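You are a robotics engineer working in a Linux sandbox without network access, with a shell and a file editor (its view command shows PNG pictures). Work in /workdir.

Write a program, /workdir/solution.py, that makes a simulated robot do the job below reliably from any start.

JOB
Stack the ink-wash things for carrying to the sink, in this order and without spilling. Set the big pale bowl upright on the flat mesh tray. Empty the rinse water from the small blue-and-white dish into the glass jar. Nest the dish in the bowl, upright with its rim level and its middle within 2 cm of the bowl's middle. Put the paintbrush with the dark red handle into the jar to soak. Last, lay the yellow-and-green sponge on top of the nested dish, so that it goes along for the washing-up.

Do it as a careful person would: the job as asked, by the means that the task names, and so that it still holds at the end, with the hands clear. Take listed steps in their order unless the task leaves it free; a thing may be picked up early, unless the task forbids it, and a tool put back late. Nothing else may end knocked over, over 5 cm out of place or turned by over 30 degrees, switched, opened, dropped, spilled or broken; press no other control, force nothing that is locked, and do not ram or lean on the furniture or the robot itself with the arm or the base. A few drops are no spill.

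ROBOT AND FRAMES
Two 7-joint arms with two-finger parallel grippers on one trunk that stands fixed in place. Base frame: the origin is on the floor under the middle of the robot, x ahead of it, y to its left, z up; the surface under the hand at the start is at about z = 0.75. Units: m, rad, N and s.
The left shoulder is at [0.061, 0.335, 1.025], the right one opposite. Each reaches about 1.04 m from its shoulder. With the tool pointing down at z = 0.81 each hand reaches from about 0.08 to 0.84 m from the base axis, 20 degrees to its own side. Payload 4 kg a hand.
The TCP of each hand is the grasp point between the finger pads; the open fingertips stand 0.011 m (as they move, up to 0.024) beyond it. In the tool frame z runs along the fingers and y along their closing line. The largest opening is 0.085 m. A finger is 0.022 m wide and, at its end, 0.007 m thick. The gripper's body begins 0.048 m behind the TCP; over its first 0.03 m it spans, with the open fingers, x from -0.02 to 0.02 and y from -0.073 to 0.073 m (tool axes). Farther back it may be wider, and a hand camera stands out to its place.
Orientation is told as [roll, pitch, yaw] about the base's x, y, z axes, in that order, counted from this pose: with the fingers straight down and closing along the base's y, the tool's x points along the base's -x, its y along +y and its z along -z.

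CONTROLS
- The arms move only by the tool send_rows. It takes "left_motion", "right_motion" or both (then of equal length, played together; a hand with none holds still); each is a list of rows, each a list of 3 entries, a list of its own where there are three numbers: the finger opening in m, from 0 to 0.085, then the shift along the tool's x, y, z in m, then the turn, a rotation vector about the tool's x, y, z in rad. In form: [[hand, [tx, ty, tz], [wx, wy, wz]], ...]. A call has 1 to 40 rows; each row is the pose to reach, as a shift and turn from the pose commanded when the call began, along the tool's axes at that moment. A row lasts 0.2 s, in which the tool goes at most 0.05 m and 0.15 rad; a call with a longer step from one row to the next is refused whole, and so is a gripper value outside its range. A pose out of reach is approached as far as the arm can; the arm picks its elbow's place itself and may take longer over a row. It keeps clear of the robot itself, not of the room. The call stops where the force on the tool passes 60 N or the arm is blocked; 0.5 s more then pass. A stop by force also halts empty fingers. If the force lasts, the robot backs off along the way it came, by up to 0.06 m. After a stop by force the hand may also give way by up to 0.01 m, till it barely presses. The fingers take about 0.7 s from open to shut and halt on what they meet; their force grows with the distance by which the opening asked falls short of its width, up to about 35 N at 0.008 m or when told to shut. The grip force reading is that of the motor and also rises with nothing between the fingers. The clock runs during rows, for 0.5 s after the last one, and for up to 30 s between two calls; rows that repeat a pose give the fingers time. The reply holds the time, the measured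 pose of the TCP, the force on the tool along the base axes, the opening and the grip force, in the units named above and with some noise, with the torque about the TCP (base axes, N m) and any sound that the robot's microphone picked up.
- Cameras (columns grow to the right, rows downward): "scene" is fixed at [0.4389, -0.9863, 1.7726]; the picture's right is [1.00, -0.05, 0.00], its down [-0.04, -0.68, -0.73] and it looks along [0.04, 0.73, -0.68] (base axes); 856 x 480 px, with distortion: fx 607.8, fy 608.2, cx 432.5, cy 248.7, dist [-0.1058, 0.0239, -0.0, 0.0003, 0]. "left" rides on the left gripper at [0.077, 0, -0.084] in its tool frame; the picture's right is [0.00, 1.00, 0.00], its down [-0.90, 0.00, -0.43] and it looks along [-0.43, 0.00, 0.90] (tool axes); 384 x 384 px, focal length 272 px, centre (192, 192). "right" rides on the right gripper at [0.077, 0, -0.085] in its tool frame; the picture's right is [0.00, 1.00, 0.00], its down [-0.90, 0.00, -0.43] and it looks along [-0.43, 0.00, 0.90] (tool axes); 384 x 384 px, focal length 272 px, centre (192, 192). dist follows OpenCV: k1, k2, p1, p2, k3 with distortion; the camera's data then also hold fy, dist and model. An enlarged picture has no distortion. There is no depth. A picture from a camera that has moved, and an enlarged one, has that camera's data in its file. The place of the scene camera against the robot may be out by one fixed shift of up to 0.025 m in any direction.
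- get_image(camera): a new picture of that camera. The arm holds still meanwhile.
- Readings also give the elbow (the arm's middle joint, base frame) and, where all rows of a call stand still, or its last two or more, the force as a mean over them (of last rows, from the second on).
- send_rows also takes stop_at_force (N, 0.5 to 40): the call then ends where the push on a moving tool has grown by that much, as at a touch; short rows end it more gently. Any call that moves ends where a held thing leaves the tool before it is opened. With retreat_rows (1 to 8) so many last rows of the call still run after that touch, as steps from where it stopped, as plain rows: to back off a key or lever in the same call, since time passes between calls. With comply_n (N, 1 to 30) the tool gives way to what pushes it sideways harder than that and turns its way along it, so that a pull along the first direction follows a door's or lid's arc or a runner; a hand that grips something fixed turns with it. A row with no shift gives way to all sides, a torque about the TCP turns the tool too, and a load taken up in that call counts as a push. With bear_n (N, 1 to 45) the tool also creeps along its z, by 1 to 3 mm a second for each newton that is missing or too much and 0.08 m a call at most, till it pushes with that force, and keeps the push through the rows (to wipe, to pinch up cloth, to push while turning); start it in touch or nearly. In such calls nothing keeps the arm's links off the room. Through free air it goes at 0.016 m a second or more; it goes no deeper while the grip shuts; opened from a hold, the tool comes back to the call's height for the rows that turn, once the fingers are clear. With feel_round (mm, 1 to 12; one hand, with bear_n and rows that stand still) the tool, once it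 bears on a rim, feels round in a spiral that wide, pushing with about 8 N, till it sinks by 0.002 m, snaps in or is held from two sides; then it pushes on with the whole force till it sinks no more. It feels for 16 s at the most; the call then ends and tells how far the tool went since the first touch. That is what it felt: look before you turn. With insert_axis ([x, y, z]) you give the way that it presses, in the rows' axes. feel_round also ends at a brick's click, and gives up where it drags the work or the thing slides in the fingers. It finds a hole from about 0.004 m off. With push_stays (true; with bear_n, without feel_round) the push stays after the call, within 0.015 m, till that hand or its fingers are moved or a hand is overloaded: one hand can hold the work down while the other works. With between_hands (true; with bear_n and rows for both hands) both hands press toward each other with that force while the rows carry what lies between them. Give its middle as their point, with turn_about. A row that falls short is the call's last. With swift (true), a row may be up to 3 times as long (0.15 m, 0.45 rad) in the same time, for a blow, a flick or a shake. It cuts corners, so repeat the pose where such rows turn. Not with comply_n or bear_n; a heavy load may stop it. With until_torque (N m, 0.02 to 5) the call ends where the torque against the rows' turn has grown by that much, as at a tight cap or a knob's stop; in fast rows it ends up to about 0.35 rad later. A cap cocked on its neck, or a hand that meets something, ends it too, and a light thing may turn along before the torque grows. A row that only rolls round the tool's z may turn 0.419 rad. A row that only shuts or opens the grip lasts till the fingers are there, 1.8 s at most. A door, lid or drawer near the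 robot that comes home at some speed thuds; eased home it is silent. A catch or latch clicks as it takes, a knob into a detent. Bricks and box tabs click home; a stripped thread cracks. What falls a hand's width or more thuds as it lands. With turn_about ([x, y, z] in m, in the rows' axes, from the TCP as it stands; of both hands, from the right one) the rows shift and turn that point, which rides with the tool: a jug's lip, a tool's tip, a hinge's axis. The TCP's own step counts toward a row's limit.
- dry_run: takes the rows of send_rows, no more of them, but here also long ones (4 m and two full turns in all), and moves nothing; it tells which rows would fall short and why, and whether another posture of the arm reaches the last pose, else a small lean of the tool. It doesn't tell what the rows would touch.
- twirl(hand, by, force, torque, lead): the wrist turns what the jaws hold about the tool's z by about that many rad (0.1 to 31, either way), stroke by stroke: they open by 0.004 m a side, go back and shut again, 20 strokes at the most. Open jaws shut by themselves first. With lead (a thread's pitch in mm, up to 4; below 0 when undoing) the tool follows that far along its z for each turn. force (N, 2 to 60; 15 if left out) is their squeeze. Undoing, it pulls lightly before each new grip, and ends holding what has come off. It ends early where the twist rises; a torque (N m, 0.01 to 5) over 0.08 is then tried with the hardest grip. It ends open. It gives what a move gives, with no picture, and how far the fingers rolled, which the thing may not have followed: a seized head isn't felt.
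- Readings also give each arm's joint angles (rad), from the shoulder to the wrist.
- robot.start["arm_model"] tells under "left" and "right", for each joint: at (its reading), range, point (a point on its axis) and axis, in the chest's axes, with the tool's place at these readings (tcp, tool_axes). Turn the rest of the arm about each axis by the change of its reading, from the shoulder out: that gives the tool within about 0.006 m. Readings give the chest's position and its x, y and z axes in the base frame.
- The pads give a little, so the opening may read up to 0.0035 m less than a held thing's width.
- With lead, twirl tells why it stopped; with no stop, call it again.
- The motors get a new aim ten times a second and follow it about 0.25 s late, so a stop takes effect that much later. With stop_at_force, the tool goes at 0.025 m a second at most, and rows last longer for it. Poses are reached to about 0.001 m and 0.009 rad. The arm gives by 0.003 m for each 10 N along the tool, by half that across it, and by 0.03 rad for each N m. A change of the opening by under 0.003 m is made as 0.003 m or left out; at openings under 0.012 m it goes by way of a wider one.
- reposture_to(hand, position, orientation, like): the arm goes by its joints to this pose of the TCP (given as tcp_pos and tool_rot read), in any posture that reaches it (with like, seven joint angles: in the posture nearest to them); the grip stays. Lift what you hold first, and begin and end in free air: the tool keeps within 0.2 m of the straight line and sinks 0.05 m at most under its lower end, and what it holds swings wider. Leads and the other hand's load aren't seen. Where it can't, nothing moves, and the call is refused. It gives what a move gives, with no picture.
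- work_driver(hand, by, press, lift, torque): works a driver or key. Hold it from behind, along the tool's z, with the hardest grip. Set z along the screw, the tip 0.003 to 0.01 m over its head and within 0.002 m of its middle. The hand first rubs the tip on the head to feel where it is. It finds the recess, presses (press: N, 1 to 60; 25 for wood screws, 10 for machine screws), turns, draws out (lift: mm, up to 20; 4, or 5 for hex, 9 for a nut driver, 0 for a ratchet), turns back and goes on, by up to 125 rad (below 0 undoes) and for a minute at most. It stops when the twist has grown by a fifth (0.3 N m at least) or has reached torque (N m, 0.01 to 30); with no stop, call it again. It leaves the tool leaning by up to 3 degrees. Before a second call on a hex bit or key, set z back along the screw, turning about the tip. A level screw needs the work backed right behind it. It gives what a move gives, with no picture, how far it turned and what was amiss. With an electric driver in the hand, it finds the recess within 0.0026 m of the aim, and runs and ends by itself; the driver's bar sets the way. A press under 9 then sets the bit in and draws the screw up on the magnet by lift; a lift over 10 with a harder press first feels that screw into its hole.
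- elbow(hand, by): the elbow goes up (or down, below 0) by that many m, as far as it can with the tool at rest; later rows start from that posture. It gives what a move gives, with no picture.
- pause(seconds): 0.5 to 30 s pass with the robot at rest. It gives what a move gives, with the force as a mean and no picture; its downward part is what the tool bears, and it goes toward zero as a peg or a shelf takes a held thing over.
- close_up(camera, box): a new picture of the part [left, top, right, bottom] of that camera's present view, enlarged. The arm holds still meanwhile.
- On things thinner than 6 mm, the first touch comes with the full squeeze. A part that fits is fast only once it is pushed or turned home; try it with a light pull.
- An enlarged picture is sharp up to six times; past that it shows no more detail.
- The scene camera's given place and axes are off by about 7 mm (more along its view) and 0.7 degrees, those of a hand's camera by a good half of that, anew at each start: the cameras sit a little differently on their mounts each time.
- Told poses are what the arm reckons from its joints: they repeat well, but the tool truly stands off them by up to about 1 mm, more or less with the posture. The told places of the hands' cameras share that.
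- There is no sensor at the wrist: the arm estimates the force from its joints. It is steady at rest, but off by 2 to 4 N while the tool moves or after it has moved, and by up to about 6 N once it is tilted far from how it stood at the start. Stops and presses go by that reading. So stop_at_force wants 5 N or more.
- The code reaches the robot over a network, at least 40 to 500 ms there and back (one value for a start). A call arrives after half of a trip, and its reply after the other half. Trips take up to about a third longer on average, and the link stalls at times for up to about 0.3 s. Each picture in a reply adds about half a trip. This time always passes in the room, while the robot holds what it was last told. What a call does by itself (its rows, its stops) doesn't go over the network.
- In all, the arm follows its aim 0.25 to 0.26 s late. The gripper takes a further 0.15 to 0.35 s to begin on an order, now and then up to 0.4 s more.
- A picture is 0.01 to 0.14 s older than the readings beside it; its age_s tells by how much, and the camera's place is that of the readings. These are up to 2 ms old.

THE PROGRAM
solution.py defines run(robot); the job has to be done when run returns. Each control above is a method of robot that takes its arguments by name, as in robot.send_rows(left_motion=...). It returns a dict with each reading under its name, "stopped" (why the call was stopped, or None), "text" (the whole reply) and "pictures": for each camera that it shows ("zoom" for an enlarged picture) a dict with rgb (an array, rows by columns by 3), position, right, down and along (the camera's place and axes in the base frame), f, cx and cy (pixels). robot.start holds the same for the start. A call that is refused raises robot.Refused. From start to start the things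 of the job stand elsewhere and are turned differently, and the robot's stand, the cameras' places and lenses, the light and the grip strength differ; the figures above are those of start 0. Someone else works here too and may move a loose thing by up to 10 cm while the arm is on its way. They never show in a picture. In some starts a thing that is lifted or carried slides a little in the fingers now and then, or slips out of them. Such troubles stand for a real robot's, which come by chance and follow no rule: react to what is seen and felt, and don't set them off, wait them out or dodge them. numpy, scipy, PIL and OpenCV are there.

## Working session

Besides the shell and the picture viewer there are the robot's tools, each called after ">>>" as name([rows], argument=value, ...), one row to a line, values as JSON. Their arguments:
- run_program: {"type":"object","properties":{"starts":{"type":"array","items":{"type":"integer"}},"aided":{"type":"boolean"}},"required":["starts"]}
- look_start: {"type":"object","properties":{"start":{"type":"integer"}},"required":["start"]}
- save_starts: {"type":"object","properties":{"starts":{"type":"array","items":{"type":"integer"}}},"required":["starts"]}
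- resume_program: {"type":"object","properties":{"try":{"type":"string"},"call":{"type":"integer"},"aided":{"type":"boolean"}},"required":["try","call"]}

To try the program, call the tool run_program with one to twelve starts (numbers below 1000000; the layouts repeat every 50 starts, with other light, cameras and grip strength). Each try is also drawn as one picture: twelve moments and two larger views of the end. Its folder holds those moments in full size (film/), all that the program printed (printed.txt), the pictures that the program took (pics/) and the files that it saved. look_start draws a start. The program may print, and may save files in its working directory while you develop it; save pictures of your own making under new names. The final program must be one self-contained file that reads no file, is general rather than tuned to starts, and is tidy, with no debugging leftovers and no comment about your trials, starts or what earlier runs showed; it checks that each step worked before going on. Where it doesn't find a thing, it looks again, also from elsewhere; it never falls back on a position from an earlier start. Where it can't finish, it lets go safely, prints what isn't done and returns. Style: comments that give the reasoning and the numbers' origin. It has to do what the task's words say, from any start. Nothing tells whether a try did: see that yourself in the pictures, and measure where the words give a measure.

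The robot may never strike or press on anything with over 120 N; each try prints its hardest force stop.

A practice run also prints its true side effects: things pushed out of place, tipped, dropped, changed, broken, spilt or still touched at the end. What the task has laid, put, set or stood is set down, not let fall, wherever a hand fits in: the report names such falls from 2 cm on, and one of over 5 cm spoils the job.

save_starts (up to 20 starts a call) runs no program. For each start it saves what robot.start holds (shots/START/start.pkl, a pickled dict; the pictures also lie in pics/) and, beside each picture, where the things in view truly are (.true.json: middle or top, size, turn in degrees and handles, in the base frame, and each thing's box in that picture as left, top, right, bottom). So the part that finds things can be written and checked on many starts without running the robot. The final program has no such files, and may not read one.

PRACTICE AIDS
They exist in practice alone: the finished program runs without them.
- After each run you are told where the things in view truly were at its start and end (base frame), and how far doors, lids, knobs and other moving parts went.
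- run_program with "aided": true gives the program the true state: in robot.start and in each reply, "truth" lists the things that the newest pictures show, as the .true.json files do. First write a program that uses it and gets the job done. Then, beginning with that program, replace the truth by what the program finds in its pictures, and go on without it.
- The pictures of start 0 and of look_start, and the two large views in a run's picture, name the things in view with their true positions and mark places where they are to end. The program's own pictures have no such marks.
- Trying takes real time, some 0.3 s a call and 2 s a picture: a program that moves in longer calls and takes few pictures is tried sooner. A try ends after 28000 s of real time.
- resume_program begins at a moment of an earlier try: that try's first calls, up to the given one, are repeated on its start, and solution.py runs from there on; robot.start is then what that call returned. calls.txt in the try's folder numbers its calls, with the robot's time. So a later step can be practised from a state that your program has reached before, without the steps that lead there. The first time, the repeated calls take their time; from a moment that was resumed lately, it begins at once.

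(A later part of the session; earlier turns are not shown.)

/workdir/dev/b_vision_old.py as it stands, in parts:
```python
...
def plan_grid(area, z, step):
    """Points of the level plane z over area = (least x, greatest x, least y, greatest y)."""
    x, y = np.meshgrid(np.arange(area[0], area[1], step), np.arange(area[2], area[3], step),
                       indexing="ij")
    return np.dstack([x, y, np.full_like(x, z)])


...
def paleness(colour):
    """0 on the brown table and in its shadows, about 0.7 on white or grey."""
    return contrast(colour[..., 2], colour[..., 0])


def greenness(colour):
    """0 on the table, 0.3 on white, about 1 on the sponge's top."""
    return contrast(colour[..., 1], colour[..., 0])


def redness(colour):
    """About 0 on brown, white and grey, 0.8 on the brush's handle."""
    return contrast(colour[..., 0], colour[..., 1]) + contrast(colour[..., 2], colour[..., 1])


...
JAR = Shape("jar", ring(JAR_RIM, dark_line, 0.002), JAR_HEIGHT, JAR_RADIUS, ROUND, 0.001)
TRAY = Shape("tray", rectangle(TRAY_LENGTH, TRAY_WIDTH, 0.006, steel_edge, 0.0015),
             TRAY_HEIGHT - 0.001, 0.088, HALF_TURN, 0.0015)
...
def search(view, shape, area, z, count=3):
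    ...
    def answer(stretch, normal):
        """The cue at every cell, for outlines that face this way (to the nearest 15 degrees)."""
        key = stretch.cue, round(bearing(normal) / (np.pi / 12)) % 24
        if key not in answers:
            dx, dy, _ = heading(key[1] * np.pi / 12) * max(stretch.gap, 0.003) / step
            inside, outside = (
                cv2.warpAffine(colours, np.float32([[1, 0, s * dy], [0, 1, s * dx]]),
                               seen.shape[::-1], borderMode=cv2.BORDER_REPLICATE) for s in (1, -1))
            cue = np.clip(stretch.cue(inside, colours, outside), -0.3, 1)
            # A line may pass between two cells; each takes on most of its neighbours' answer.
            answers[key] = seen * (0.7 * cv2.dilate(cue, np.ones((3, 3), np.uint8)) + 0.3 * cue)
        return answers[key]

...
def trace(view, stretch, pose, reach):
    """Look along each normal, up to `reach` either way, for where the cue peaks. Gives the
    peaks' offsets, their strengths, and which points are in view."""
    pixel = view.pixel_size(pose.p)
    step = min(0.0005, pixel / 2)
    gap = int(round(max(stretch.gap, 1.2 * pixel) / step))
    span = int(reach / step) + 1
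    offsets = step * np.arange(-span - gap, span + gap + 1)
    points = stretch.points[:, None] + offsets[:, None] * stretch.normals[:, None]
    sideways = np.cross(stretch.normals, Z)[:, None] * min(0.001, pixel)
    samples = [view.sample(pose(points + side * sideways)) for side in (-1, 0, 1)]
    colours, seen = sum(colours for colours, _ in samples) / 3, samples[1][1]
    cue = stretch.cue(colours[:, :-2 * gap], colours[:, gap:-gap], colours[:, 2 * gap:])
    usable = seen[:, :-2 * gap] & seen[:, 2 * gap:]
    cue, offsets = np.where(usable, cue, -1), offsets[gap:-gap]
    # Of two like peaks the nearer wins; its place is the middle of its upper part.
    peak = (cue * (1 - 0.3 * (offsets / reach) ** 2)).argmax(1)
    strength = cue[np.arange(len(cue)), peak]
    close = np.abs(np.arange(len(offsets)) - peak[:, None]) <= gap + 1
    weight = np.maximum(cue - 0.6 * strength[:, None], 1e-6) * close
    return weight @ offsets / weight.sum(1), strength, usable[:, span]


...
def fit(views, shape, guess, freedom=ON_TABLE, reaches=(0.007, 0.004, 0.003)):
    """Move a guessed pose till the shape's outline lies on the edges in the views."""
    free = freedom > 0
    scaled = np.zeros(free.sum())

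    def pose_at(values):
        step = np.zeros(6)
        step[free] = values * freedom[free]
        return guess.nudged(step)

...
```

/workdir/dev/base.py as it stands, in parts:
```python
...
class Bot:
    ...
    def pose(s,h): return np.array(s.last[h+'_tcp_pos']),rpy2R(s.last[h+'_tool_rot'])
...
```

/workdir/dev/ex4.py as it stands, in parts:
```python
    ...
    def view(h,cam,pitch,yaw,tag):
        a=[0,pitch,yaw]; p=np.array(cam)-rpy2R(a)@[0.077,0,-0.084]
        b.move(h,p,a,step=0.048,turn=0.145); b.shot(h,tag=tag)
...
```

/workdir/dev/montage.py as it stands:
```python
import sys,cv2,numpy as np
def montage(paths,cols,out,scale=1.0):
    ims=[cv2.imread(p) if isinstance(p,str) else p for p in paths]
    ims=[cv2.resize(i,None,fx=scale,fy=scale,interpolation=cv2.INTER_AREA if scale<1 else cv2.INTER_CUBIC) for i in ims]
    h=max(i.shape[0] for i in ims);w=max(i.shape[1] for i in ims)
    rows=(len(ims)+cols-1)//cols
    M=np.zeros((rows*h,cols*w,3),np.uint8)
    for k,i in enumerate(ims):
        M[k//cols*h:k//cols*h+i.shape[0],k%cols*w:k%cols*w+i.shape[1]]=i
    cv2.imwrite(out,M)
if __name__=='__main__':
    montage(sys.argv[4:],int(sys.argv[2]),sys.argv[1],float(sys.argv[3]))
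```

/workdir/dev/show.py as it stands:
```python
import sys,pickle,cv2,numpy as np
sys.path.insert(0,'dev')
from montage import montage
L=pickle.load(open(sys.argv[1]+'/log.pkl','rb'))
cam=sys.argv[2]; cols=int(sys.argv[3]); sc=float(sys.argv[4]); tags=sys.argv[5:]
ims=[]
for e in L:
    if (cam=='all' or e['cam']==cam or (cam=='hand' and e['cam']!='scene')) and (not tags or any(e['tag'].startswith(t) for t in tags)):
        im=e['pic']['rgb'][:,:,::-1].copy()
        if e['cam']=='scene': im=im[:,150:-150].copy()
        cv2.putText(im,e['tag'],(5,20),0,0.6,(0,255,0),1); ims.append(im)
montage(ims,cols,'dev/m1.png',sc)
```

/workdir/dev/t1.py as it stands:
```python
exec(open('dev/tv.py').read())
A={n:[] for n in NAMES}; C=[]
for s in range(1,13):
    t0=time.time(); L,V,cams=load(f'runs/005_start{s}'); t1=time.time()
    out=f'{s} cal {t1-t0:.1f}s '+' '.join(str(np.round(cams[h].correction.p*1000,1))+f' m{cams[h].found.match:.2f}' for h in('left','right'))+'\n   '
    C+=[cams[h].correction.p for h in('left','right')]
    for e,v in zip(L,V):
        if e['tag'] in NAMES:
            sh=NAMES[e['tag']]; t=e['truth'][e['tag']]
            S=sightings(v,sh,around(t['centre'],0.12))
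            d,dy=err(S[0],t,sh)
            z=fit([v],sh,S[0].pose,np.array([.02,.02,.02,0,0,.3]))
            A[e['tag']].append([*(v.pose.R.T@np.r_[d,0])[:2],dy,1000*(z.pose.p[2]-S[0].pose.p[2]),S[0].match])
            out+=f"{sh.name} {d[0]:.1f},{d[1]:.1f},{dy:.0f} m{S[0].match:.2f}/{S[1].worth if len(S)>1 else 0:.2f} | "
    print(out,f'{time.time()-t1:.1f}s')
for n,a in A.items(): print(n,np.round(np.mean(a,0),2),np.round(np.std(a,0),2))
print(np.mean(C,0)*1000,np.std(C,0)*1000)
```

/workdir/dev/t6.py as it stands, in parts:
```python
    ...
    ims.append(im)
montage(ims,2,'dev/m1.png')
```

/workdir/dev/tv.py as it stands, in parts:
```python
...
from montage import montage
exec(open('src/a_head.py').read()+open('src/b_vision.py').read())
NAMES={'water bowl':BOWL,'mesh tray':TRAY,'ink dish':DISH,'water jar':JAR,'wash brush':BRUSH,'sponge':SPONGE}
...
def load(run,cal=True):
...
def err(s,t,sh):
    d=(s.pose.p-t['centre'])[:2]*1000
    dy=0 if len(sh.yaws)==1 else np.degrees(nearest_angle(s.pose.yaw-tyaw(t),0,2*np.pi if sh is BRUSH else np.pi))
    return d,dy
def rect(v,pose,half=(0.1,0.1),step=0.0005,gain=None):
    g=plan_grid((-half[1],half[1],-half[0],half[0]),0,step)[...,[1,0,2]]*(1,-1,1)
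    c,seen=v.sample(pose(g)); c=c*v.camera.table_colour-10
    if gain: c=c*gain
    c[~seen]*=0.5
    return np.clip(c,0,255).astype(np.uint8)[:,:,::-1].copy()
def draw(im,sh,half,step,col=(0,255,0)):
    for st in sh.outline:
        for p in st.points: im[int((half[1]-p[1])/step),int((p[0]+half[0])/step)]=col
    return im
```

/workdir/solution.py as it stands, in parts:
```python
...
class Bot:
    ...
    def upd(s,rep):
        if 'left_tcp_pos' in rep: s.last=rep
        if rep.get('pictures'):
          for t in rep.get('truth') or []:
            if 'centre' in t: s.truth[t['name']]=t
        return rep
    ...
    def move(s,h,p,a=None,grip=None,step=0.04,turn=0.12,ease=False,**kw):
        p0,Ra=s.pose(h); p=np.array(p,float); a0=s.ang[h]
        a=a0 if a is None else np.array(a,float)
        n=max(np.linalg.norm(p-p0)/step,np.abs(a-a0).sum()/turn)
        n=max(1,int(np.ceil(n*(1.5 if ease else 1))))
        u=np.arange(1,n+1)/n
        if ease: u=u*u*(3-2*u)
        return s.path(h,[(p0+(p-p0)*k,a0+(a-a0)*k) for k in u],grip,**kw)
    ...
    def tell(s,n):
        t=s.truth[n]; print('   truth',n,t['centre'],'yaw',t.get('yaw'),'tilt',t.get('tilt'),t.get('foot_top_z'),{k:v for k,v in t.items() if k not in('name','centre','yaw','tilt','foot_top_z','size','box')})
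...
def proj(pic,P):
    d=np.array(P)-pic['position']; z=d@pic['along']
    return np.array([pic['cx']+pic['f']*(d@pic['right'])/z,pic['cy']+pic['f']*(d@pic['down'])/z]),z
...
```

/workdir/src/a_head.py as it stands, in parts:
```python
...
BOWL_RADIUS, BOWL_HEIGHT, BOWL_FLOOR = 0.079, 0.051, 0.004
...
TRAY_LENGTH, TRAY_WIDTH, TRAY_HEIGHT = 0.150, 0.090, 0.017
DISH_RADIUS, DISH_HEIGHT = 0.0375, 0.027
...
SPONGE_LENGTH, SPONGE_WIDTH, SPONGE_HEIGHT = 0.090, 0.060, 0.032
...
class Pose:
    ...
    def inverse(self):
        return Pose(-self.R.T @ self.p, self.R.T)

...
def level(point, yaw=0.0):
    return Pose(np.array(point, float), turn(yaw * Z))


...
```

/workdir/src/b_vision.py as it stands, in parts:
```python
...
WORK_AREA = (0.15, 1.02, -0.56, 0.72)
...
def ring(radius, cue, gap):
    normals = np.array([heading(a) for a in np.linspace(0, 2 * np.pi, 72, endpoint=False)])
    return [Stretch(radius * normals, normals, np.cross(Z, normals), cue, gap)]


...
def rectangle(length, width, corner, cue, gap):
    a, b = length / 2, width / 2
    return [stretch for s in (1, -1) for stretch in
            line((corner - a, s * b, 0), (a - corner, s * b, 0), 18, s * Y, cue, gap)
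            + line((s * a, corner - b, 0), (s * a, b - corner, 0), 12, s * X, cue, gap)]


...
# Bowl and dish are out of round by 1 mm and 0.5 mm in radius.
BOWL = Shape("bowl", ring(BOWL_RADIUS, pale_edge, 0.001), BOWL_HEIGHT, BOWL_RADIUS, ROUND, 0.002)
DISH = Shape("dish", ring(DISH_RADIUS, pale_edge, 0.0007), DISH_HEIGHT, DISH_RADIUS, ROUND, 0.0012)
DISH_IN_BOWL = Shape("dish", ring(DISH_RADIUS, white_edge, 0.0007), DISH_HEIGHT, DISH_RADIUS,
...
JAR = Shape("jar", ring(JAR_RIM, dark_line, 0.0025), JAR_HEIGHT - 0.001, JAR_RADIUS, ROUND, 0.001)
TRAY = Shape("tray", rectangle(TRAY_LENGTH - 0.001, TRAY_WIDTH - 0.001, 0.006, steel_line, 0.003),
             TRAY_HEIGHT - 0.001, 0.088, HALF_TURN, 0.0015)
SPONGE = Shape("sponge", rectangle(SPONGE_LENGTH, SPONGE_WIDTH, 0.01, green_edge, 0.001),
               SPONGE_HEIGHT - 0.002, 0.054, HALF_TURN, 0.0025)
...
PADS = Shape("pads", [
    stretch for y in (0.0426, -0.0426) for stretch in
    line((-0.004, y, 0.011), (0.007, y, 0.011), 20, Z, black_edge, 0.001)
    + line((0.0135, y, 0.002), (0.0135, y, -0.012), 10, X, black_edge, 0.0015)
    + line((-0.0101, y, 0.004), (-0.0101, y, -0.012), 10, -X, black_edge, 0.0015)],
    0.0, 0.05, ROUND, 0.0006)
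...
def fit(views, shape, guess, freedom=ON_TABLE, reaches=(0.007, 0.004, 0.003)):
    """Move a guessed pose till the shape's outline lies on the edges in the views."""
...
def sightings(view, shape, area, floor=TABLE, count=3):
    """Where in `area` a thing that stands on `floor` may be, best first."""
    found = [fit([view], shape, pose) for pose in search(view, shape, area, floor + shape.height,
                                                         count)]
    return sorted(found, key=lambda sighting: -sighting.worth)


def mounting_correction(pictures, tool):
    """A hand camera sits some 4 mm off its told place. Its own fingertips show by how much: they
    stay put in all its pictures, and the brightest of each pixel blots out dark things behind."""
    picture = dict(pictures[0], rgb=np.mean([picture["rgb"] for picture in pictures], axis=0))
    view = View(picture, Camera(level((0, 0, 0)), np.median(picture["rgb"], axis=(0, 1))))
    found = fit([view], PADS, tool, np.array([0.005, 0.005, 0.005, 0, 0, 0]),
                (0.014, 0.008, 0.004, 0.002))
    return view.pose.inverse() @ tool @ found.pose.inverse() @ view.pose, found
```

```bash
cd /workdir && python - <<'EOF'
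s=open('src/b_vision.py').read()
a=s.index('    found = fit([view], PADS')
s=s[:a]+'''    for shift in itertools.product((0, -0.006, 0.006), repeat=3):
        found = fit([view], PADS, tool @ level(shift), np.array([0.01, 0.01, 0.01, 0, 0, 0]),
                    (0.008, 0.006, 0.004, 0.002))
        if found.match > 0.75:
            break
    return view.pose.inverse() @ tool @ found.pose.inverse() @ view.pose, found
'''
s=s.replace('ring(BOWL_RADIUS, pale_edge','ring(BOWL_RADIUS + 0.0006, pale_edge').replace('ring(DISH_RADIUS, pale_edge','ring(DISH_RADIUS + 0.0005, pale_edge')
s=s.replace('rectangle(TRAY_LENGTH - 0.001, TRAY_WIDTH - 0.001,','rectangle(TRAY_LENGTH, TRAY_WIDTH,')
s=s.replace('rectangle(SPONGE_LENGTH, SPONGE_WIDTH, 0.01','rectangle(SPONGE_LENGTH + 0.004, SPONGE_WIDTH + 0.004, 0.01')
open('src/b_vision.py','w').write(s)
EOF
cat > dev/t7.py <<'EOF'
exec(open('dev/tv.py').read())
for s in eval(sys.argv[1]):
    t0=time.time(); L,V,cams=load(f'runs/005_start{s}'); out=f'{s} '
    for n,sh in NAMES.items():
        t=L[-1]['truth'][n]; good=[];bad=[]
        for e,v in zip(L,V):
            if e['tag'] in('survey',) and e['cam']!='scene':
                for S in sightings(v,sh,WORK_AREA):
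                    d,dy=err(S,t,sh); (good if np.hypot(*d)<12 and abs(dy)<15 else bad).append((S.worth,np.hypot(*d),S.shown,S.pose.p))
        good.sort(key=lambda x:-x[0]); bad.sort(key=lambda x:-x[0]); far=[b for b in bad if b[1]>70]
        out+=f"{sh.name} {len(good)}x {good[0][0] if good else 0:.2f} e{good[0][1] if good else 0:.0f} / {far[0][0]:.2f}({far[0][2]:.1f}) | "
    print(out,f'{time.time()-t0:.0f}s',flush=True)
EOF
(python dev/t7.py "range(1,7)" > /tmp/a.txt &  python dev/t7.py "range(7,13)" > /tmp/b.txt; wait; cat /tmp/a.txt /tmp/b.txt);  python dev/t1.py | tail -7
```

```text
1 bowl 3x 1.00 e2 / 0.41(0.2) | tray 2x 0.95 e4 / 0.77(0.2) | dish 3x 1.00 e2 / 0.72(1.0) | jar 2x 0.97 e1 / 0.38(0.4) | brush 3x 0.89 e2 / 0.74(0.3) | sponge 3x 0.98 e1 / 0.50(0.4) |  56s
2 bowl 3x 0.93 e2 / 0.44(0.2) | tray 2x 0.75 e1 / 0.78(0.3) | dish 2x 0.83 e6 / 0.42(0.3) | jar 1x 0.74 e2 / 0.45(0.2) | brush 1x 0.85 e5 / 0.82(0.9) | sponge 3x 0.95 e3 / 0.49(0.6) |  60s
3 bowl 4x 0.92 e6 / 0.27(0.5) | tray 3x 0.99 e1 / 0.66(0.2) | dish 3x 0.77 e4 / 0.62(1.0) | jar 3x 0.99 e4 / 0.41(0.4) | brush 3x 0.88 e4 / 0.78(0.3) | sponge 2x 0.99 e4 / 0.53(0.3) |  58s
4 bowl 4x 0.91 e3 / 0.46(0.2) | tray 2x 0.92 e1 / 0.75(0.3) | dish 2x 1.00 e2 / 0.94(1.0) | jar 3x 1.00 e0 / 0.40(0.2) | brush 3x 0.95 e2 / 0.79(0.5) | sponge 2x 1.00 e1 / 0.58(0.2) |  46s
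5 bowl 4x 0.90 e8 / 0.49(0.2) | tray 2x 0.65 e3 / 0.79(0.3) | dish 2x 0.99 e6 / 0.45(0.3) | jar 2x 1.00 e4 / 0.46(0.2) | brush 3x 0.96 e6 / 0.78(0.3) | sponge 3x 0.99 e4 / 0.50(0.5) |  41s
6 bowl 4x 0.87 e3 / 0.33(0.6) | tray 3x 0.99 e1 / 0.71(0.5) | dish 3x 1.00 e3 / 0.80(0.4) | jar 2x 1.00 e4 / 0.47(0.2) | brush 2x 0.92 e4 / 0.78(0.3) | sponge 1x 1.00 e5 / 0.37(0.4) |  39s
7 bowl 4x 0.86 e2 / 0.38(0.2) | tray 3x 0.82 e3 / 0.63(0.2) | dish 3x 0.99 e3 / 0.79(1.0) | jar 3x 0.95 e3 / 0.46(0.2) | brush 1x 0.85 e3 / 0.78(0.3) | sponge 2x 0.97 e3 / 0.60(0.2) |  58s
8 bowl 4x 0.88 e5 / 0.33(0.2) | tray 3x 0.89 e3 / 0.71(0.2) | dish 3x 1.00 e1 / 0.50(0.6) | jar 2x 1.00 e1 / 0.45(0.3) | brush 5x 0.91 e3 / 0.78(0.3) | sponge 3x 0.96 e1 / 0.32(0.9) |  60s
9 bowl 3x 0.81 e4 / 0.54(0.2) | tray 3x 0.99 e2 / 0.67(0.3) | dish 3x 1.00 e1 / 0.46(0.2) | jar 2x 0.95 e3 / 0.41(0.2) | brush 2x 0.79 e4 / 0.86(0.8) | sponge 2x 0.99 e3 / 0.59(0.2) |  57s
10 bowl 2x 0.79 e1 / 0.48(0.2) | tray 2x 0.91 e1 / 0.73(0.5) | dish 3x 1.00 e3 / 0.76(1.0) | jar 2x 0.88 e3 / 0.42(0.7) | brush 2x 0.80 e4 / 0.79(0.3) | sponge 3x 1.00 e2 / 0.61(0.2) |  47s
11 bowl 4x 0.99 e2 / 0.40(0.2) | tray 3x 0.90 e2 / 0.60(0.2) | dish 3x 0.90 e2 / 0.67(1.0) | jar 3x 0.97 e1 / 0.45(0.4) | brush 3x 0.80 e3 / 0.78(0.3) | sponge 2x 0.99 e3 / 0.44(0.2) |  41s
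12 bowl 5x 1.00 e3 / 0.41(0.2) | tray 3x 0.87 e2 / 0.71(0.2) | dish 3x 1.00 e0 / 0.41(0.4) | jar 2x 0.93 e1 / 0.39(0.4) | brush 1x 0.84 e4 / 0.78(0.3) | sponge 3x 0.98 e2 / 0.50(0.3) |  40s
water bowl [ 0.08 -0.21  0.    0.06  0.99] [0.84 0.65 0.   0.42 0.02]
mesh tray [ 0.15 -0.23  0.01 -0.5   0.99] [1.02 0.62 0.29 0.58 0.02]
ink dish [ 0.43 -0.15  0.    0.09  0.95] [0.97 0.61 0.   0.66 0.04]
water jar [ 0.24 -0.23  0.    0.15  1.  ] [0.77 0.64 0.   0.47 0.01]
wash brush [ 0.7  -0.59 -0.25 -1.54  0.95] [1.93 1.35 0.55 1.15 0.03]
sponge [ 0.53 -0.55 -0.06 -0.29  1.  ] [0.62 0.79 0.44 0.97 0.01]
[-0.38190682 -0.01861896 -0.06627744] [2.86497784 1.9995691  4.54837455]
```

```bash
cd /workdir && cat > dev/t8.py <<'EOF'
exec(open('dev/tv.py').read())
ims=[]
for s,n in eval(sys.argv[1]):
    L,V,cams=load(f'runs/005_start{s}'); sh=NAMES[n]
    t=L[-1]['truth'][n]; bad=[]
    for e,v in zip(L,V):
        if e['tag'] in('survey',) and e['cam']!='scene':
            for S in sightings(v,sh,WORK_AREA):
                d,dy=err(S,t,sh)
                if np.hypot(*d)>70 and S.shown>0.45: bad.append((S.worth,S,v))
    w,S,v=max(bad,key=lambda b:b[0])
    im=draw(rect(v,S.pose,(0.12,0.07),0.0006),sh,(0.12,0.07),0.0006); cv2.putText(im,f'{s} {sh.name} {S.match:.2f} {np.round(S.pose.p[:2],2)}',(3,15),0,0.5,(0,255,255)); ims.append(im)
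montage(ims,4,'dev/m1.png')
EOF
python dev/t8.py "[(2,'wash brush'),(9,'wash brush'),(4,'wash brush'),(4,'ink dish'),(7,'ink dish'),(1,'ink dish'),(10,'ink dish'),(6,'mesh tray'),(10,'mesh tray'),(5,'sponge'),(10,'water jar'),(11,'ink dish')]"
```

```text
(no output)
```

View /workdir/dev/m1.png

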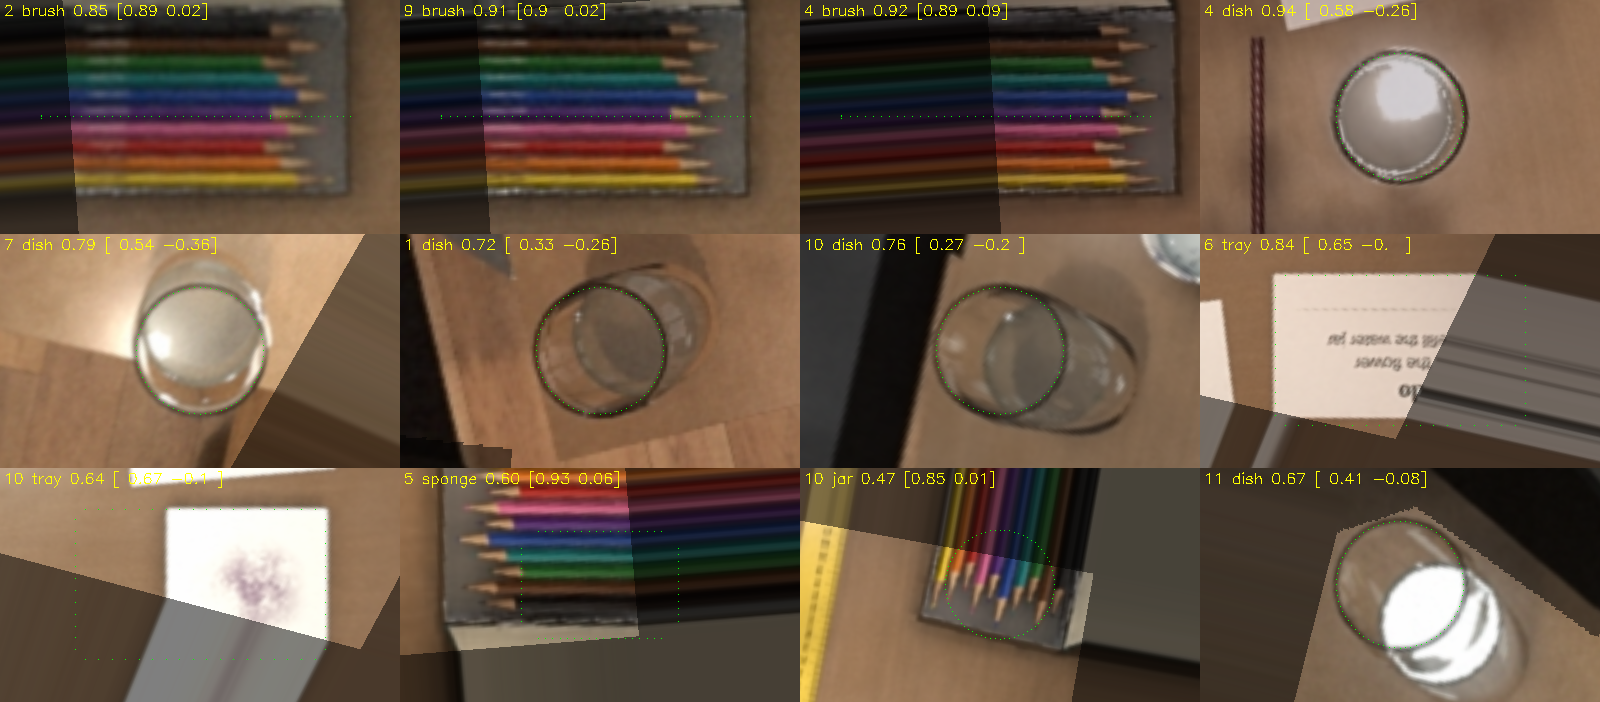

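```bash
cd /workdir && python dev/show.py runs/004_start19 hand 5 0.8 "bowl held" "dish held" "dish over" "nested" "brush" "sponge held" "sponge over" "end"
```

```text
(no output)
```

View /workdir/dev/m1.png

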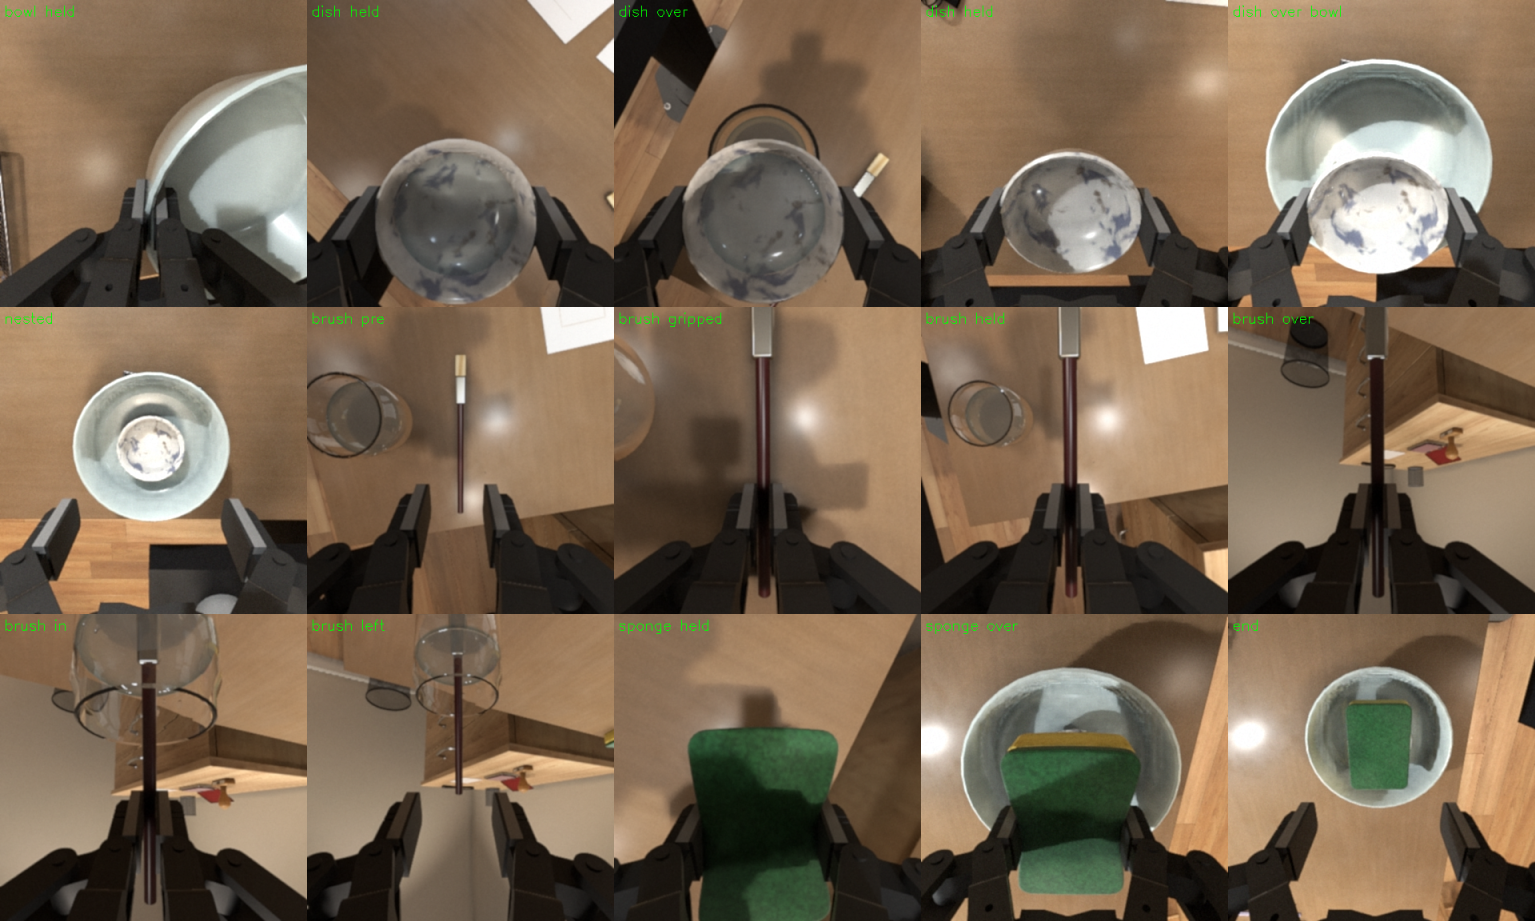

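```bash
cd /workdir && grep -n -E "fingers|STOP" runs/004_start19/printed.txt | cut -c1-230; grep -n -A1 STOP runs/004_start19/printed.txt | grep -v STOP | cut -c1-220; python - <<'EOF'
import pickle
L=pickle.load(open('/workdir/runs/004_start19/log.pkl','rb'))
for e in L:
    if e['tag'] in('brush left','brush in','end','nested'): print(e['tag'],{k:{a:b for a,b in v.items() if a not in('box','name')} for k,v in e['truth'].items() if k in (('wash brush','water jar') if 'brush' in e['tag'] else ('sponge','ink dish','water bowl'))})
EOF
```

```text
4:left fingers 0.0 -> 0.004 23.0 F [-0.4, -1.0, 1.0] [0.33, 0.08, 0.2] [0.4387, 0.3016, 0.793] None
9:   STOP stopped in row 8 (left hand): the force on the tool changed by as much as was asked; the commanded pose now lies on the row's line, as far along as the tool got
11:left fingers 0.03 -> 0.03 0.0 F [-0.8, -0.7, 1.2] [0.19, -0.11, 0.22] [0.397, 0.532, 0.8097] None
17:right fingers 0.06 -> 0.0752 25.8 F [1.2, -1.1, 1.0] [0.27, -0.13, 0.06] [0.368, 0.0001, 0.7741] None
39:   STOP stopped in row 6 (right hand): the force on the tool changed by as much as was asked; the commanded pose now lies on the row's line, as far along as the tool got
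41:right fingers 0.085 -> 0.0852 0.1 F [-0.1, -0.8, 0.6] [0.2, -0.19, 0.01] [0.4396, 0.2267, 0.7742] None
47:left fingers 0.06 -> 0.0752 25.9 F [-0.1, -1.9, 1.1] [0.31, 0.05, 0.22] [0.4399, 0.2263, 0.7732] None
52:   STOP stopped in row 18 (left hand): the force on the tool changed by as much as was asked; the commanded pose now lies on the row's line, as far along as the tool got
54:left fingers 0.085 -> 0.0848 0.0 F [-2.9, -0.3, 0.4] [0.19, -0.37, 0.04] [0.394, 0.4575, 0.7938] None
61:   STOP stopped in row 7 (right hand): the force on the tool changed by as much as was asked; the commanded pose now lies on the row's line, as far along as the tool got
64:right fingers 0.0 -> 0.008 25.7 F [-0.8, -0.6, -1.3] [0.14, 0.02, -0.08] [0.4494, -0.2539, 0.7778] None
74:right fingers 0.04 -> 0.0396 0.1 F [2.9, -0.4, 0.0] [0.19, 0.29, -0.08] [0.3692, -0.1803, 0.8983] None
82:right fingers 0.06 -> 0.0612 2.3 F [0.3, 0.0, 0.8] [0.46, -0.15, 0.12] [0.8491, -0.2686, 0.7744] None
83:right fingers 0.055 -> 0.0568 3.7 F [-0.1, -0.1, 1.3] [0.42, -0.17, 0.12] [0.849, -0.2691, 0.7749] None
84:right fingers 0.05 -> 0.0524 5.9 F [-0.5, -0.2, 2.6] [0.45, -0.02, 0.11] [0.849, -0.269, 0.7758] None
91:   STOP stopped in row 9 (right hand): the force on the tool changed by as much as was asked; the commanded pose now lies on the row's line, as far along as the tool got
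94:right fingers 0.085 -> 0.0852 0.0 F [-0.8, 0.2, -1.5] [-0.02, -0.27, -0.01] [0.4381, 0.2276, 0.7763] None
100:left fingers 0.052 -> 0.054 5.1 F [-1.9, -0.1, 2.3] [0.19, -0.29, 0.04] [0.4388, 0.2241, 0.7756] None
104:   STOP stopped in row 15 (left hand): the force on the tool changed by as much as was asked; the commanded pose now lies on the row's line, as far along as the tool got
107:left fingers 0.075 -> 0.0756 0.1 F [-0.4, 0.0, 0.5] [0.27, -0.04, 0.15] [0.3948, 0.4565, 0.8186] None
10-left [0.397 0.532 0.793] [0.2  0.   3.14] err [ 0.0003 -0.0003  0.0165] 0.002 J [-0.34  0.65  0.48  1.91 -0.58  0.87  1.18] F [-1.7, -0.3, -1.9] op 0.004 23.0 t 22.2
--
40-right [0.439 0.227 0.76 ] [ 0.    0.45 -2.  ] err [ 0.0006 -0.0003  0.0142] 0.007 J [ 0.78  0.92 -0.26  1.5   0.31  0.3  -0.02] F [-0.1, -1.1, 1.0] op 0.0752 26.1 t 66.6
--
53-left [0.394 0.457 0.78 ] [0.   0.1  3.14] err [ 0.0006 -0.0002  0.0138] 0.002 J [-0.25  0.52  0.2   2.23 -0.44  0.34  0.83] F [-1.1, 1.0, 1.1] op 0.0752 26.0 t 86.1
--
62-right [ 0.449 -0.251  0.765] [ 0.    0.3  -1.75] err [ 0.0002 -0.0029  0.0102] 0.002 J [-0.4   0.72 -0.51  2.09  0.08  0.35  1.33] F [-0.9, -1.3, 0.8] op 0.0296 0.1 t 94.6
--
92-right [0.439 0.227 0.75 ] [ 0.    0.   -1.57] err [-0.0007  0.001   0.0263] 0.002 J [ 0.84  1.18 -0.41  0.8   0.4   1.23  0.42] F [-1.1, 0.2, -0.1] op 0.0524 5.3 t 135.7
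--
105-left [0.394 0.457 0.8  ] [0.   0.   1.57] err [ 0.0012 -0.0002  0.0191] 0.006 J [-0.38  0.48 -0.02  2.12  0.02  0.54  1.92] F [-1.1, -1.4, 4.5] op 0.05 6.9 t 156.6
nested {'water bowl': {'centre': [0.394, 0.456, 0.792], 'size': [0.16, 0.156, 0.051], 'yaw': 103.0, 'tilt': 0, 'foot_top_z': [0.767, 0.817]}, 'ink dish': {'centre': [0.394, 0.457, 0.784], 'size': [0.076, 0.074, 0.027], 'yaw': 161.0, 'tilt': 0, 'foot_top_z': [0.771, 0.797]}, 'sponge': {'centre': [0.849, -0.269, 0.766], 'corners': [[0.902, -0.278, 0.753], [0.877, -0.223, 0.753], [0.796, -0.261, 0.767], [0.821, -0.315, 0.753]], 'top_z': 0.782}}
brush in {'water jar': {'centre': [0.366, -0.176, 0.797], 'size': [0.074, 0.074, 0.095], 'yaw': 160.0, 'tilt': 0, 'foot_top_z': [0.75, 0.845]}, 'wash brush': {'centre': [0.373, -0.188, 0.851], 'size': [0.19, 0.012, 0.008], 'yaw': 117.0, 'tilt': 70, 'foot_top_z': [0.76, 0.942]}}
brush in {'water jar': {'centre': [0.366, -0.176, 0.797], 'size': [0.074, 0.074, 0.095], 'yaw': 160.0, 'tilt': 0, 'foot_top_z': [0.75, 0.845]}, 'wash brush': {'centre': [0.373, -0.188, 0.851], 'size': [0.19, 0.012, 0.008], 'yaw': 117.0, 'tilt': 70, 'foot_top_z': [0.76, 0.942]}}
brush left {'water jar': {'centre': [0.366, -0.176, 0.797], 'size': [0.074, 0.074, 0.095], 'yaw': 160.0, 'tilt': 0, 'foot_top_z': [0.75, 0.845]}, 'wash brush': {'centre': [0.375, -0.194, 0.836], 'size': [0.19, 0.012, 0.008], 'yaw': 117.0, 'tilt': 57, 'foot_top_z': [0.754, 0.918]}}
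end {'water bowl': {'centre': [0.394, 0.456, 0.792], 'size': [0.16, 0.156, 0.051], 'yaw': 103.0, 'tilt': 0, 'foot_top_z': [0.767, 0.817]}, 'ink dish': {'centre': [0.394, 0.457, 0.784], 'size': [0.076, 0.074, 0.027], 'yaw': 161.0, 'tilt': 0, 'foot_top_z': [0.771, 0.797]}, 'sponge': {'centre': [0.394, 0.456, 0.813], 'corners': [[0.424, 0.411, 0.8], [0.424, 0.501, 0.8], [0.364, 0.501, 0.8], [0.364, 0.411, 0.8]], 'top_z': 0.829}}
```

```bash
cd /workdir && cat > src/a_head.py <<'EOF'
"""Stack the ink-wash things for carrying to the sink.

1. The left hand sets the bowl on the mesh tray.
2. The right hand empties the dish into the jar.
3. The dish is nested in the bowl.
4. The right hand stands the brush in the jar.
5. The sponge is laid on the dish.

The tray lies on the robot's left, the dish and the sponge on its right, often further apart than
one arm reaches. So the right hand puts them down where the bowl stood, and the left hand takes
them from there.

Things are found by their outlines in the hand cameras' pictures. Each is measured again just
before it is gripped, in the hand before it is put down, and where it lies after the hand has left.
Units are m, rad, N and s; places are in the base frame unless said otherwise.
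"""
import itertools
from dataclasses import dataclass

import cv2
import numpy as np
from scipy.optimize import least_squares
from scipy.spatial.transform import Rotation

# ------------------------------------------------------------------------------------------------
# Measures. Those of the things were taken from close-up pictures; those of the robot come from
# its description and its arm model.
# ------------------------------------------------------------------------------------------------
TABLE = 0.75
BOWL_RADIUS, BOWL_HEIGHT, BOWL_FLOOR = 0.079, 0.051, 0.004
BOWL_WALL, BOWL_FLARE = 0.005, 0.2          # the wall's thickness, and how far it leans outward
TRAY_LENGTH, TRAY_WIDTH, TRAY_HEIGHT = 0.150, 0.090, 0.017
DISH_RADIUS, DISH_HEIGHT = 0.0375, 0.027
JAR_RIM, JAR_RADIUS, JAR_HEIGHT, JAR_FLOOR = 0.0327, 0.037, 0.095, 0.004
BRUSH_LENGTH, HANDLE_LENGTH, HANDLE_RADIUS = 0.190, 0.137, 0.004
SPONGE_LENGTH, SPONGE_WIDTH, SPONGE_HEIGHT = 0.090, 0.060, 0.032
# Outer walls from the rim down: radius, height above the rim.
BOWL_PROFILE = np.array([(0.080, 0), (0.075, -0.025), (0.066, -0.042), (0.050, -BOWL_HEIGHT)])
DISH_PROFILE = np.array([(DISH_RADIUS, 0), (0.036, -0.009), (0.033, -0.019), (0.029, -0.024),
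                         (0.022, -DISH_HEIGHT), (0, -DISH_HEIGHT)])

OPEN = 0.085
WRIST = 0.3095               # from the TCP back to the wrist's bending joint
UPPER_ARM, FOREARM = 0.4208, 0.3143
SHOULDER = {"left": np.array([0.06, 0.33, 1.025]), "right": np.array([0.06, -0.33, 1.025])}
FINGERS_DOWN = np.diag([-1.0, 1.0, -1.0])    # the tool's axes at roll = pitch = yaw = 0
ORIGIN = np.zeros(3)
X, Y, Z = np.eye(3)


class Trouble(Exception):
    """Something did not go as planned; the step may be tried again."""


def require(condition, complaint):
    if not condition:
        raise Trouble(complaint)


# ------------------------------------------------------------------------------------------------
# Geometry
# ------------------------------------------------------------------------------------------------
def turn(vector):
    return Rotation.from_rotvec(vector).as_matrix()


def turn_vector(matrix):
    return Rotation.from_matrix(matrix).as_rotvec()


def heading(angle):
    return np.array([np.cos(angle), np.sin(angle), 0.0])


def bearing(vector):
    return np.arctan2(vector[1], vector[0])


def apart(a, b):
    """Distance seen from above."""
    return np.hypot(a[0] - b[0], a[1] - b[1])


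def at_height(point, z):
    return np.array([point[0], point[1], z])


@dataclass
class Pose:
    """A place p and axes R (as columns). pose @ other chains them; pose(points) maps points."""
    p: np.ndarray
    R: np.ndarray

    def __call__(self, points):
        return points @ self.R.T + self.p

    def __matmul__(self, other):
        return Pose(self(other.p), self.R @ other.R)

    def inverse(self):
        return Pose(-self.R.T @ self.p, self.R.T)

    def nudged(self, step):
        """Shifted by step[:3] and turned by step[3:], along its own axes."""
        return self @ Pose(step[:3], turn(step[3:]))

    def step_to(self, other):
        change = self.inverse() @ other
        return np.r_[change.p, turn_vector(change.R)]

    def gap_to(self, other):
        """The distance and the angle between two poses."""
        return np.linalg.norm(self.step_to(other).reshape(2, 3), axis=1)

    def shifted(self, by):
        return Pose(self.p + by, self.R)

    def backed_off(self, by):
        return self.shifted(-by * self.R[:, 2])

    @property
    def tilt(self):
        return np.arccos(np.clip(self.R[2, 2], -1, 1))


def level(point, yaw=0.0):
    return Pose(np.array(point, float), turn(yaw * Z))


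def tool_axes(pitch, roll=0.0):
    """Fingers down and closing along y, with the camera on the side of +x; a pitch lifts the
    camera's side."""
    return turn(roll * X) @ turn(-pitch * Y) @ np.diag([1.0, -1.0, -1.0])


def turns(count):
    return np.linspace(0, 2 * np.pi, count, endpoint=False)


def box(x, y, z):
    return np.array(list(itertools.product(x, y, z)), float)


def revolved(profile):
    return np.array([radius * heading(a) + z * Z for radius, z in profile for a in turns(24)])


def finger_hulls(opening):
    """Convex parts of the fingers in the tool frame, a little too large. The tips stand 0.024
    beyond the TCP when shut and swing back to 0.011 on links 0.057 long."""
    inner = opening / 2 - 0.002
    tip = 0.026 - 0.057 + np.sqrt(0.057 ** 2 - (opening / 2 - 0.006) ** 2)
    root = box((-0.017, 0.017), (inner, inner + 0.026), (tip - 0.042,))
    pad = np.vstack([box((-0.013, 0.016), (inner, inner + 0.014), (tip,)), root])
    links = np.vstack([root, box((-0.022, 0.022), (0.0, 0.075), (-0.07,))])
    return [part * (1, side, 1) for part in (pad, links) for side in (1, -1)]


# Points on the rest of the hand, in the tool frame: palm and wrist, camera, and the box opposite.
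HAND_BODY = np.vstack([
    revolved([(0.046, -z) for z in (0.08, 0.13, 0.18, 0.24, 0.30)])[::2],
    box((0.06, 0.097), (-0.022, 0, 0.022), (-0.065, -0.11, -0.16)),
    box((-0.062,), (-0.028, 0, 0.028), (-0.072, -0.125))])
EOF
cat > src/b_vision.py <<'EOF'


# ------------------------------------------------------------------------------------------------
# Pictures
# ------------------------------------------------------------------------------------------------
def told_pose(picture):
    axes = np.column_stack([picture[name] for name in ("right", "down", "along")])
    return Pose(np.array(picture["position"]), turn(turn_vector(axes)))


class View:
    """A picture taken from `pose`. Its colours are given relative to that of the bare table,
    which undoes the camera's colour cast."""

    def __init__(self, picture, pose, table_colour):
        self.pose, self.focal = pose, picture["f"]
        self.centre = np.array([picture["cx"], picture["cy"]]) - 0.5   # pixel 0 spans 0 to 1
        # The offset of 10 keeps the grain of dark parts from counting as colour.
        smooth = cv2.GaussianBlur(picture["rgb"].astype(np.float32), (0, 0), 0.6)
        self.rgb = (smooth + 10) / np.float32(table_colour + 10)
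        self.free = np.pad(np.ones(np.subtract(smooth.shape[:2], 4), np.uint8), 2)

    def project(self, points):
        local = self.pose.inverse()(points)
        flat = local[..., :2] / np.maximum(local[..., 2:], 0.005)
        return np.clip(flat * self.focal + self.centre, -2e4, 2e4)

    def hide(self, hull):
        """Leave out the part of the picture that a convex body covers."""
        corners = cv2.convexHull(np.round(self.project(hull)).astype(np.int32))
        cv2.fillConvexPoly(self.free, corners, 0)
        cv2.polylines(self.free, [corners], True, 0, 3)

    def pixel_size(self, point):
        return np.linalg.norm(point - self.pose.p) / self.focal

    def sample(self, points):
        """The colours at a two-dimensional array of points, and which of them show."""
        pixels = self.project(points).astype(np.float32)
        colours = cv2.remap(self.rgb, pixels, None, cv2.INTER_LINEAR,
                            borderMode=cv2.BORDER_REPLICATE)
        return colours, cv2.remap(self.free, pixels, None, cv2.INTER_NEAREST) > 0

    def freest_ray(self):
        """The direction to the middle of the widest free part of the picture."""
        room = cv2.distanceTransform(self.free, cv2.DIST_L2, 5)
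        pixel = np.argwhere(room > 0.95 * room.max()).mean(0)[::-1]
        return self.pose.R @ np.append((pixel - self.centre) / self.focal, 1)


def plan_grid(area, z, step):
    """Points of the level plane z over area = (least x, greatest x, least y, greatest y)."""
    x, y = np.meshgrid(np.arange(area[0], area[1], step), np.arange(area[2], area[3], step),
                       indexing="ij")
    return np.dstack([x, y, np.full_like(x, z)])


def around(point, reach):
    return point[0] - reach, point[0] + reach, point[1] - reach, point[1] + reach


# ------------------------------------------------------------------------------------------------
# Outlines. A cue gets the colours inside, on and outside a supposed outline, and says how much
# they look like it; each is scaled so that a clear case gives 1 or more.
# ------------------------------------------------------------------------------------------------
def contrast(a, b):
    return 2 * (a - b) / (a + b)


def brightness(colour):
    return (colour[..., 0] + colour[..., 1] + colour[..., 2]) / 3


def paleness(colour):
    """0 on the brown table and in its shadows, about 0.7 on white or grey."""
    return contrast(colour[..., 2], colour[..., 0])


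def greenness(colour):
    """0 on the table, 0.3 on white, about 1 on the sponge's top."""
    return contrast(colour[..., 1], colour[..., 0])


def redness(colour):
    """About 0 on brown, white and grey, 0.8 on the brush's handle."""
    return contrast(colour[..., 0], colour[..., 1]) + contrast(colour[..., 2], colour[..., 1])


def unlikeness(a, b):
    return np.abs(contrast(brightness(a), brightness(b))) + np.abs(paleness(a) - paleness(b))


def pale_edge(inside, on, outside):
    return (contrast(inside[..., 2], outside[..., 2])
            + 0.5 * (paleness(inside) - paleness(outside))) / 0.45


def china_edge(inside, on, outside):
    """The dish's cream rim is paler than the table, and warmer than the blue-grey bowl."""
    warmer = np.minimum(contrast(inside[..., 0], outside[..., 0]), paleness(inside) - 0.1) / 0.2
    return np.maximum(pale_edge(inside, on, outside), warmer)


def pale_face(inside, on, outside):
    return paleness(on) / 0.35


def black_edge(inside, on, outside):
    return contrast(brightness(outside), brightness(inside)) / 0.3


def dark_line(inside, on, outside):
    return contrast(np.minimum(brightness(inside), brightness(outside)), brightness(on)) / 0.2


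def steel_line(inside, on, outside):
    """Steel is greyer than the table, whether it mirrors light or dark; a shadow is not. The
    mesh inside the tray's rim is partly steel too, but never as bright as a white card."""
    greyer = paleness(on) - paleness(outside)
    ridge = np.minimum(greyer, 0.5 * greyer + paleness(on) - paleness(inside))
    return np.minimum(ridge, 0.5 - contrast(brightness(inside), brightness(outside))) / 0.15


def green_edge(inside, on, outside):
    return (greenness(inside) - greenness(outside)) / 0.4


def red_line(inside, on, outside):
    """A dark red line on a plain ground. Purple pencils are bluer, and have gaudy neighbours."""
    ground = np.maximum(np.abs(redness(inside)), np.abs(redness(outside)))
    return np.minimum(redness(on) - ground, 0.8 - paleness(on)) / 0.3


def red_edge(inside, on, outside):
    return (redness(inside) - redness(outside)) / 0.3


def any_line(inside, on, outside):
    return np.minimum(unlikeness(on, inside), unlikeness(on, outside)) / 0.3


@dataclass
class Stretch:
    """Points of an outline in the thing's own frame, with its directions there. Colours are
    compared `gap` to either side, or 1.2 pixels where that is more."""
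    points: np.ndarray
    normals: np.ndarray     # outward
    tangents: np.ndarray
    cue: object
    gap: float
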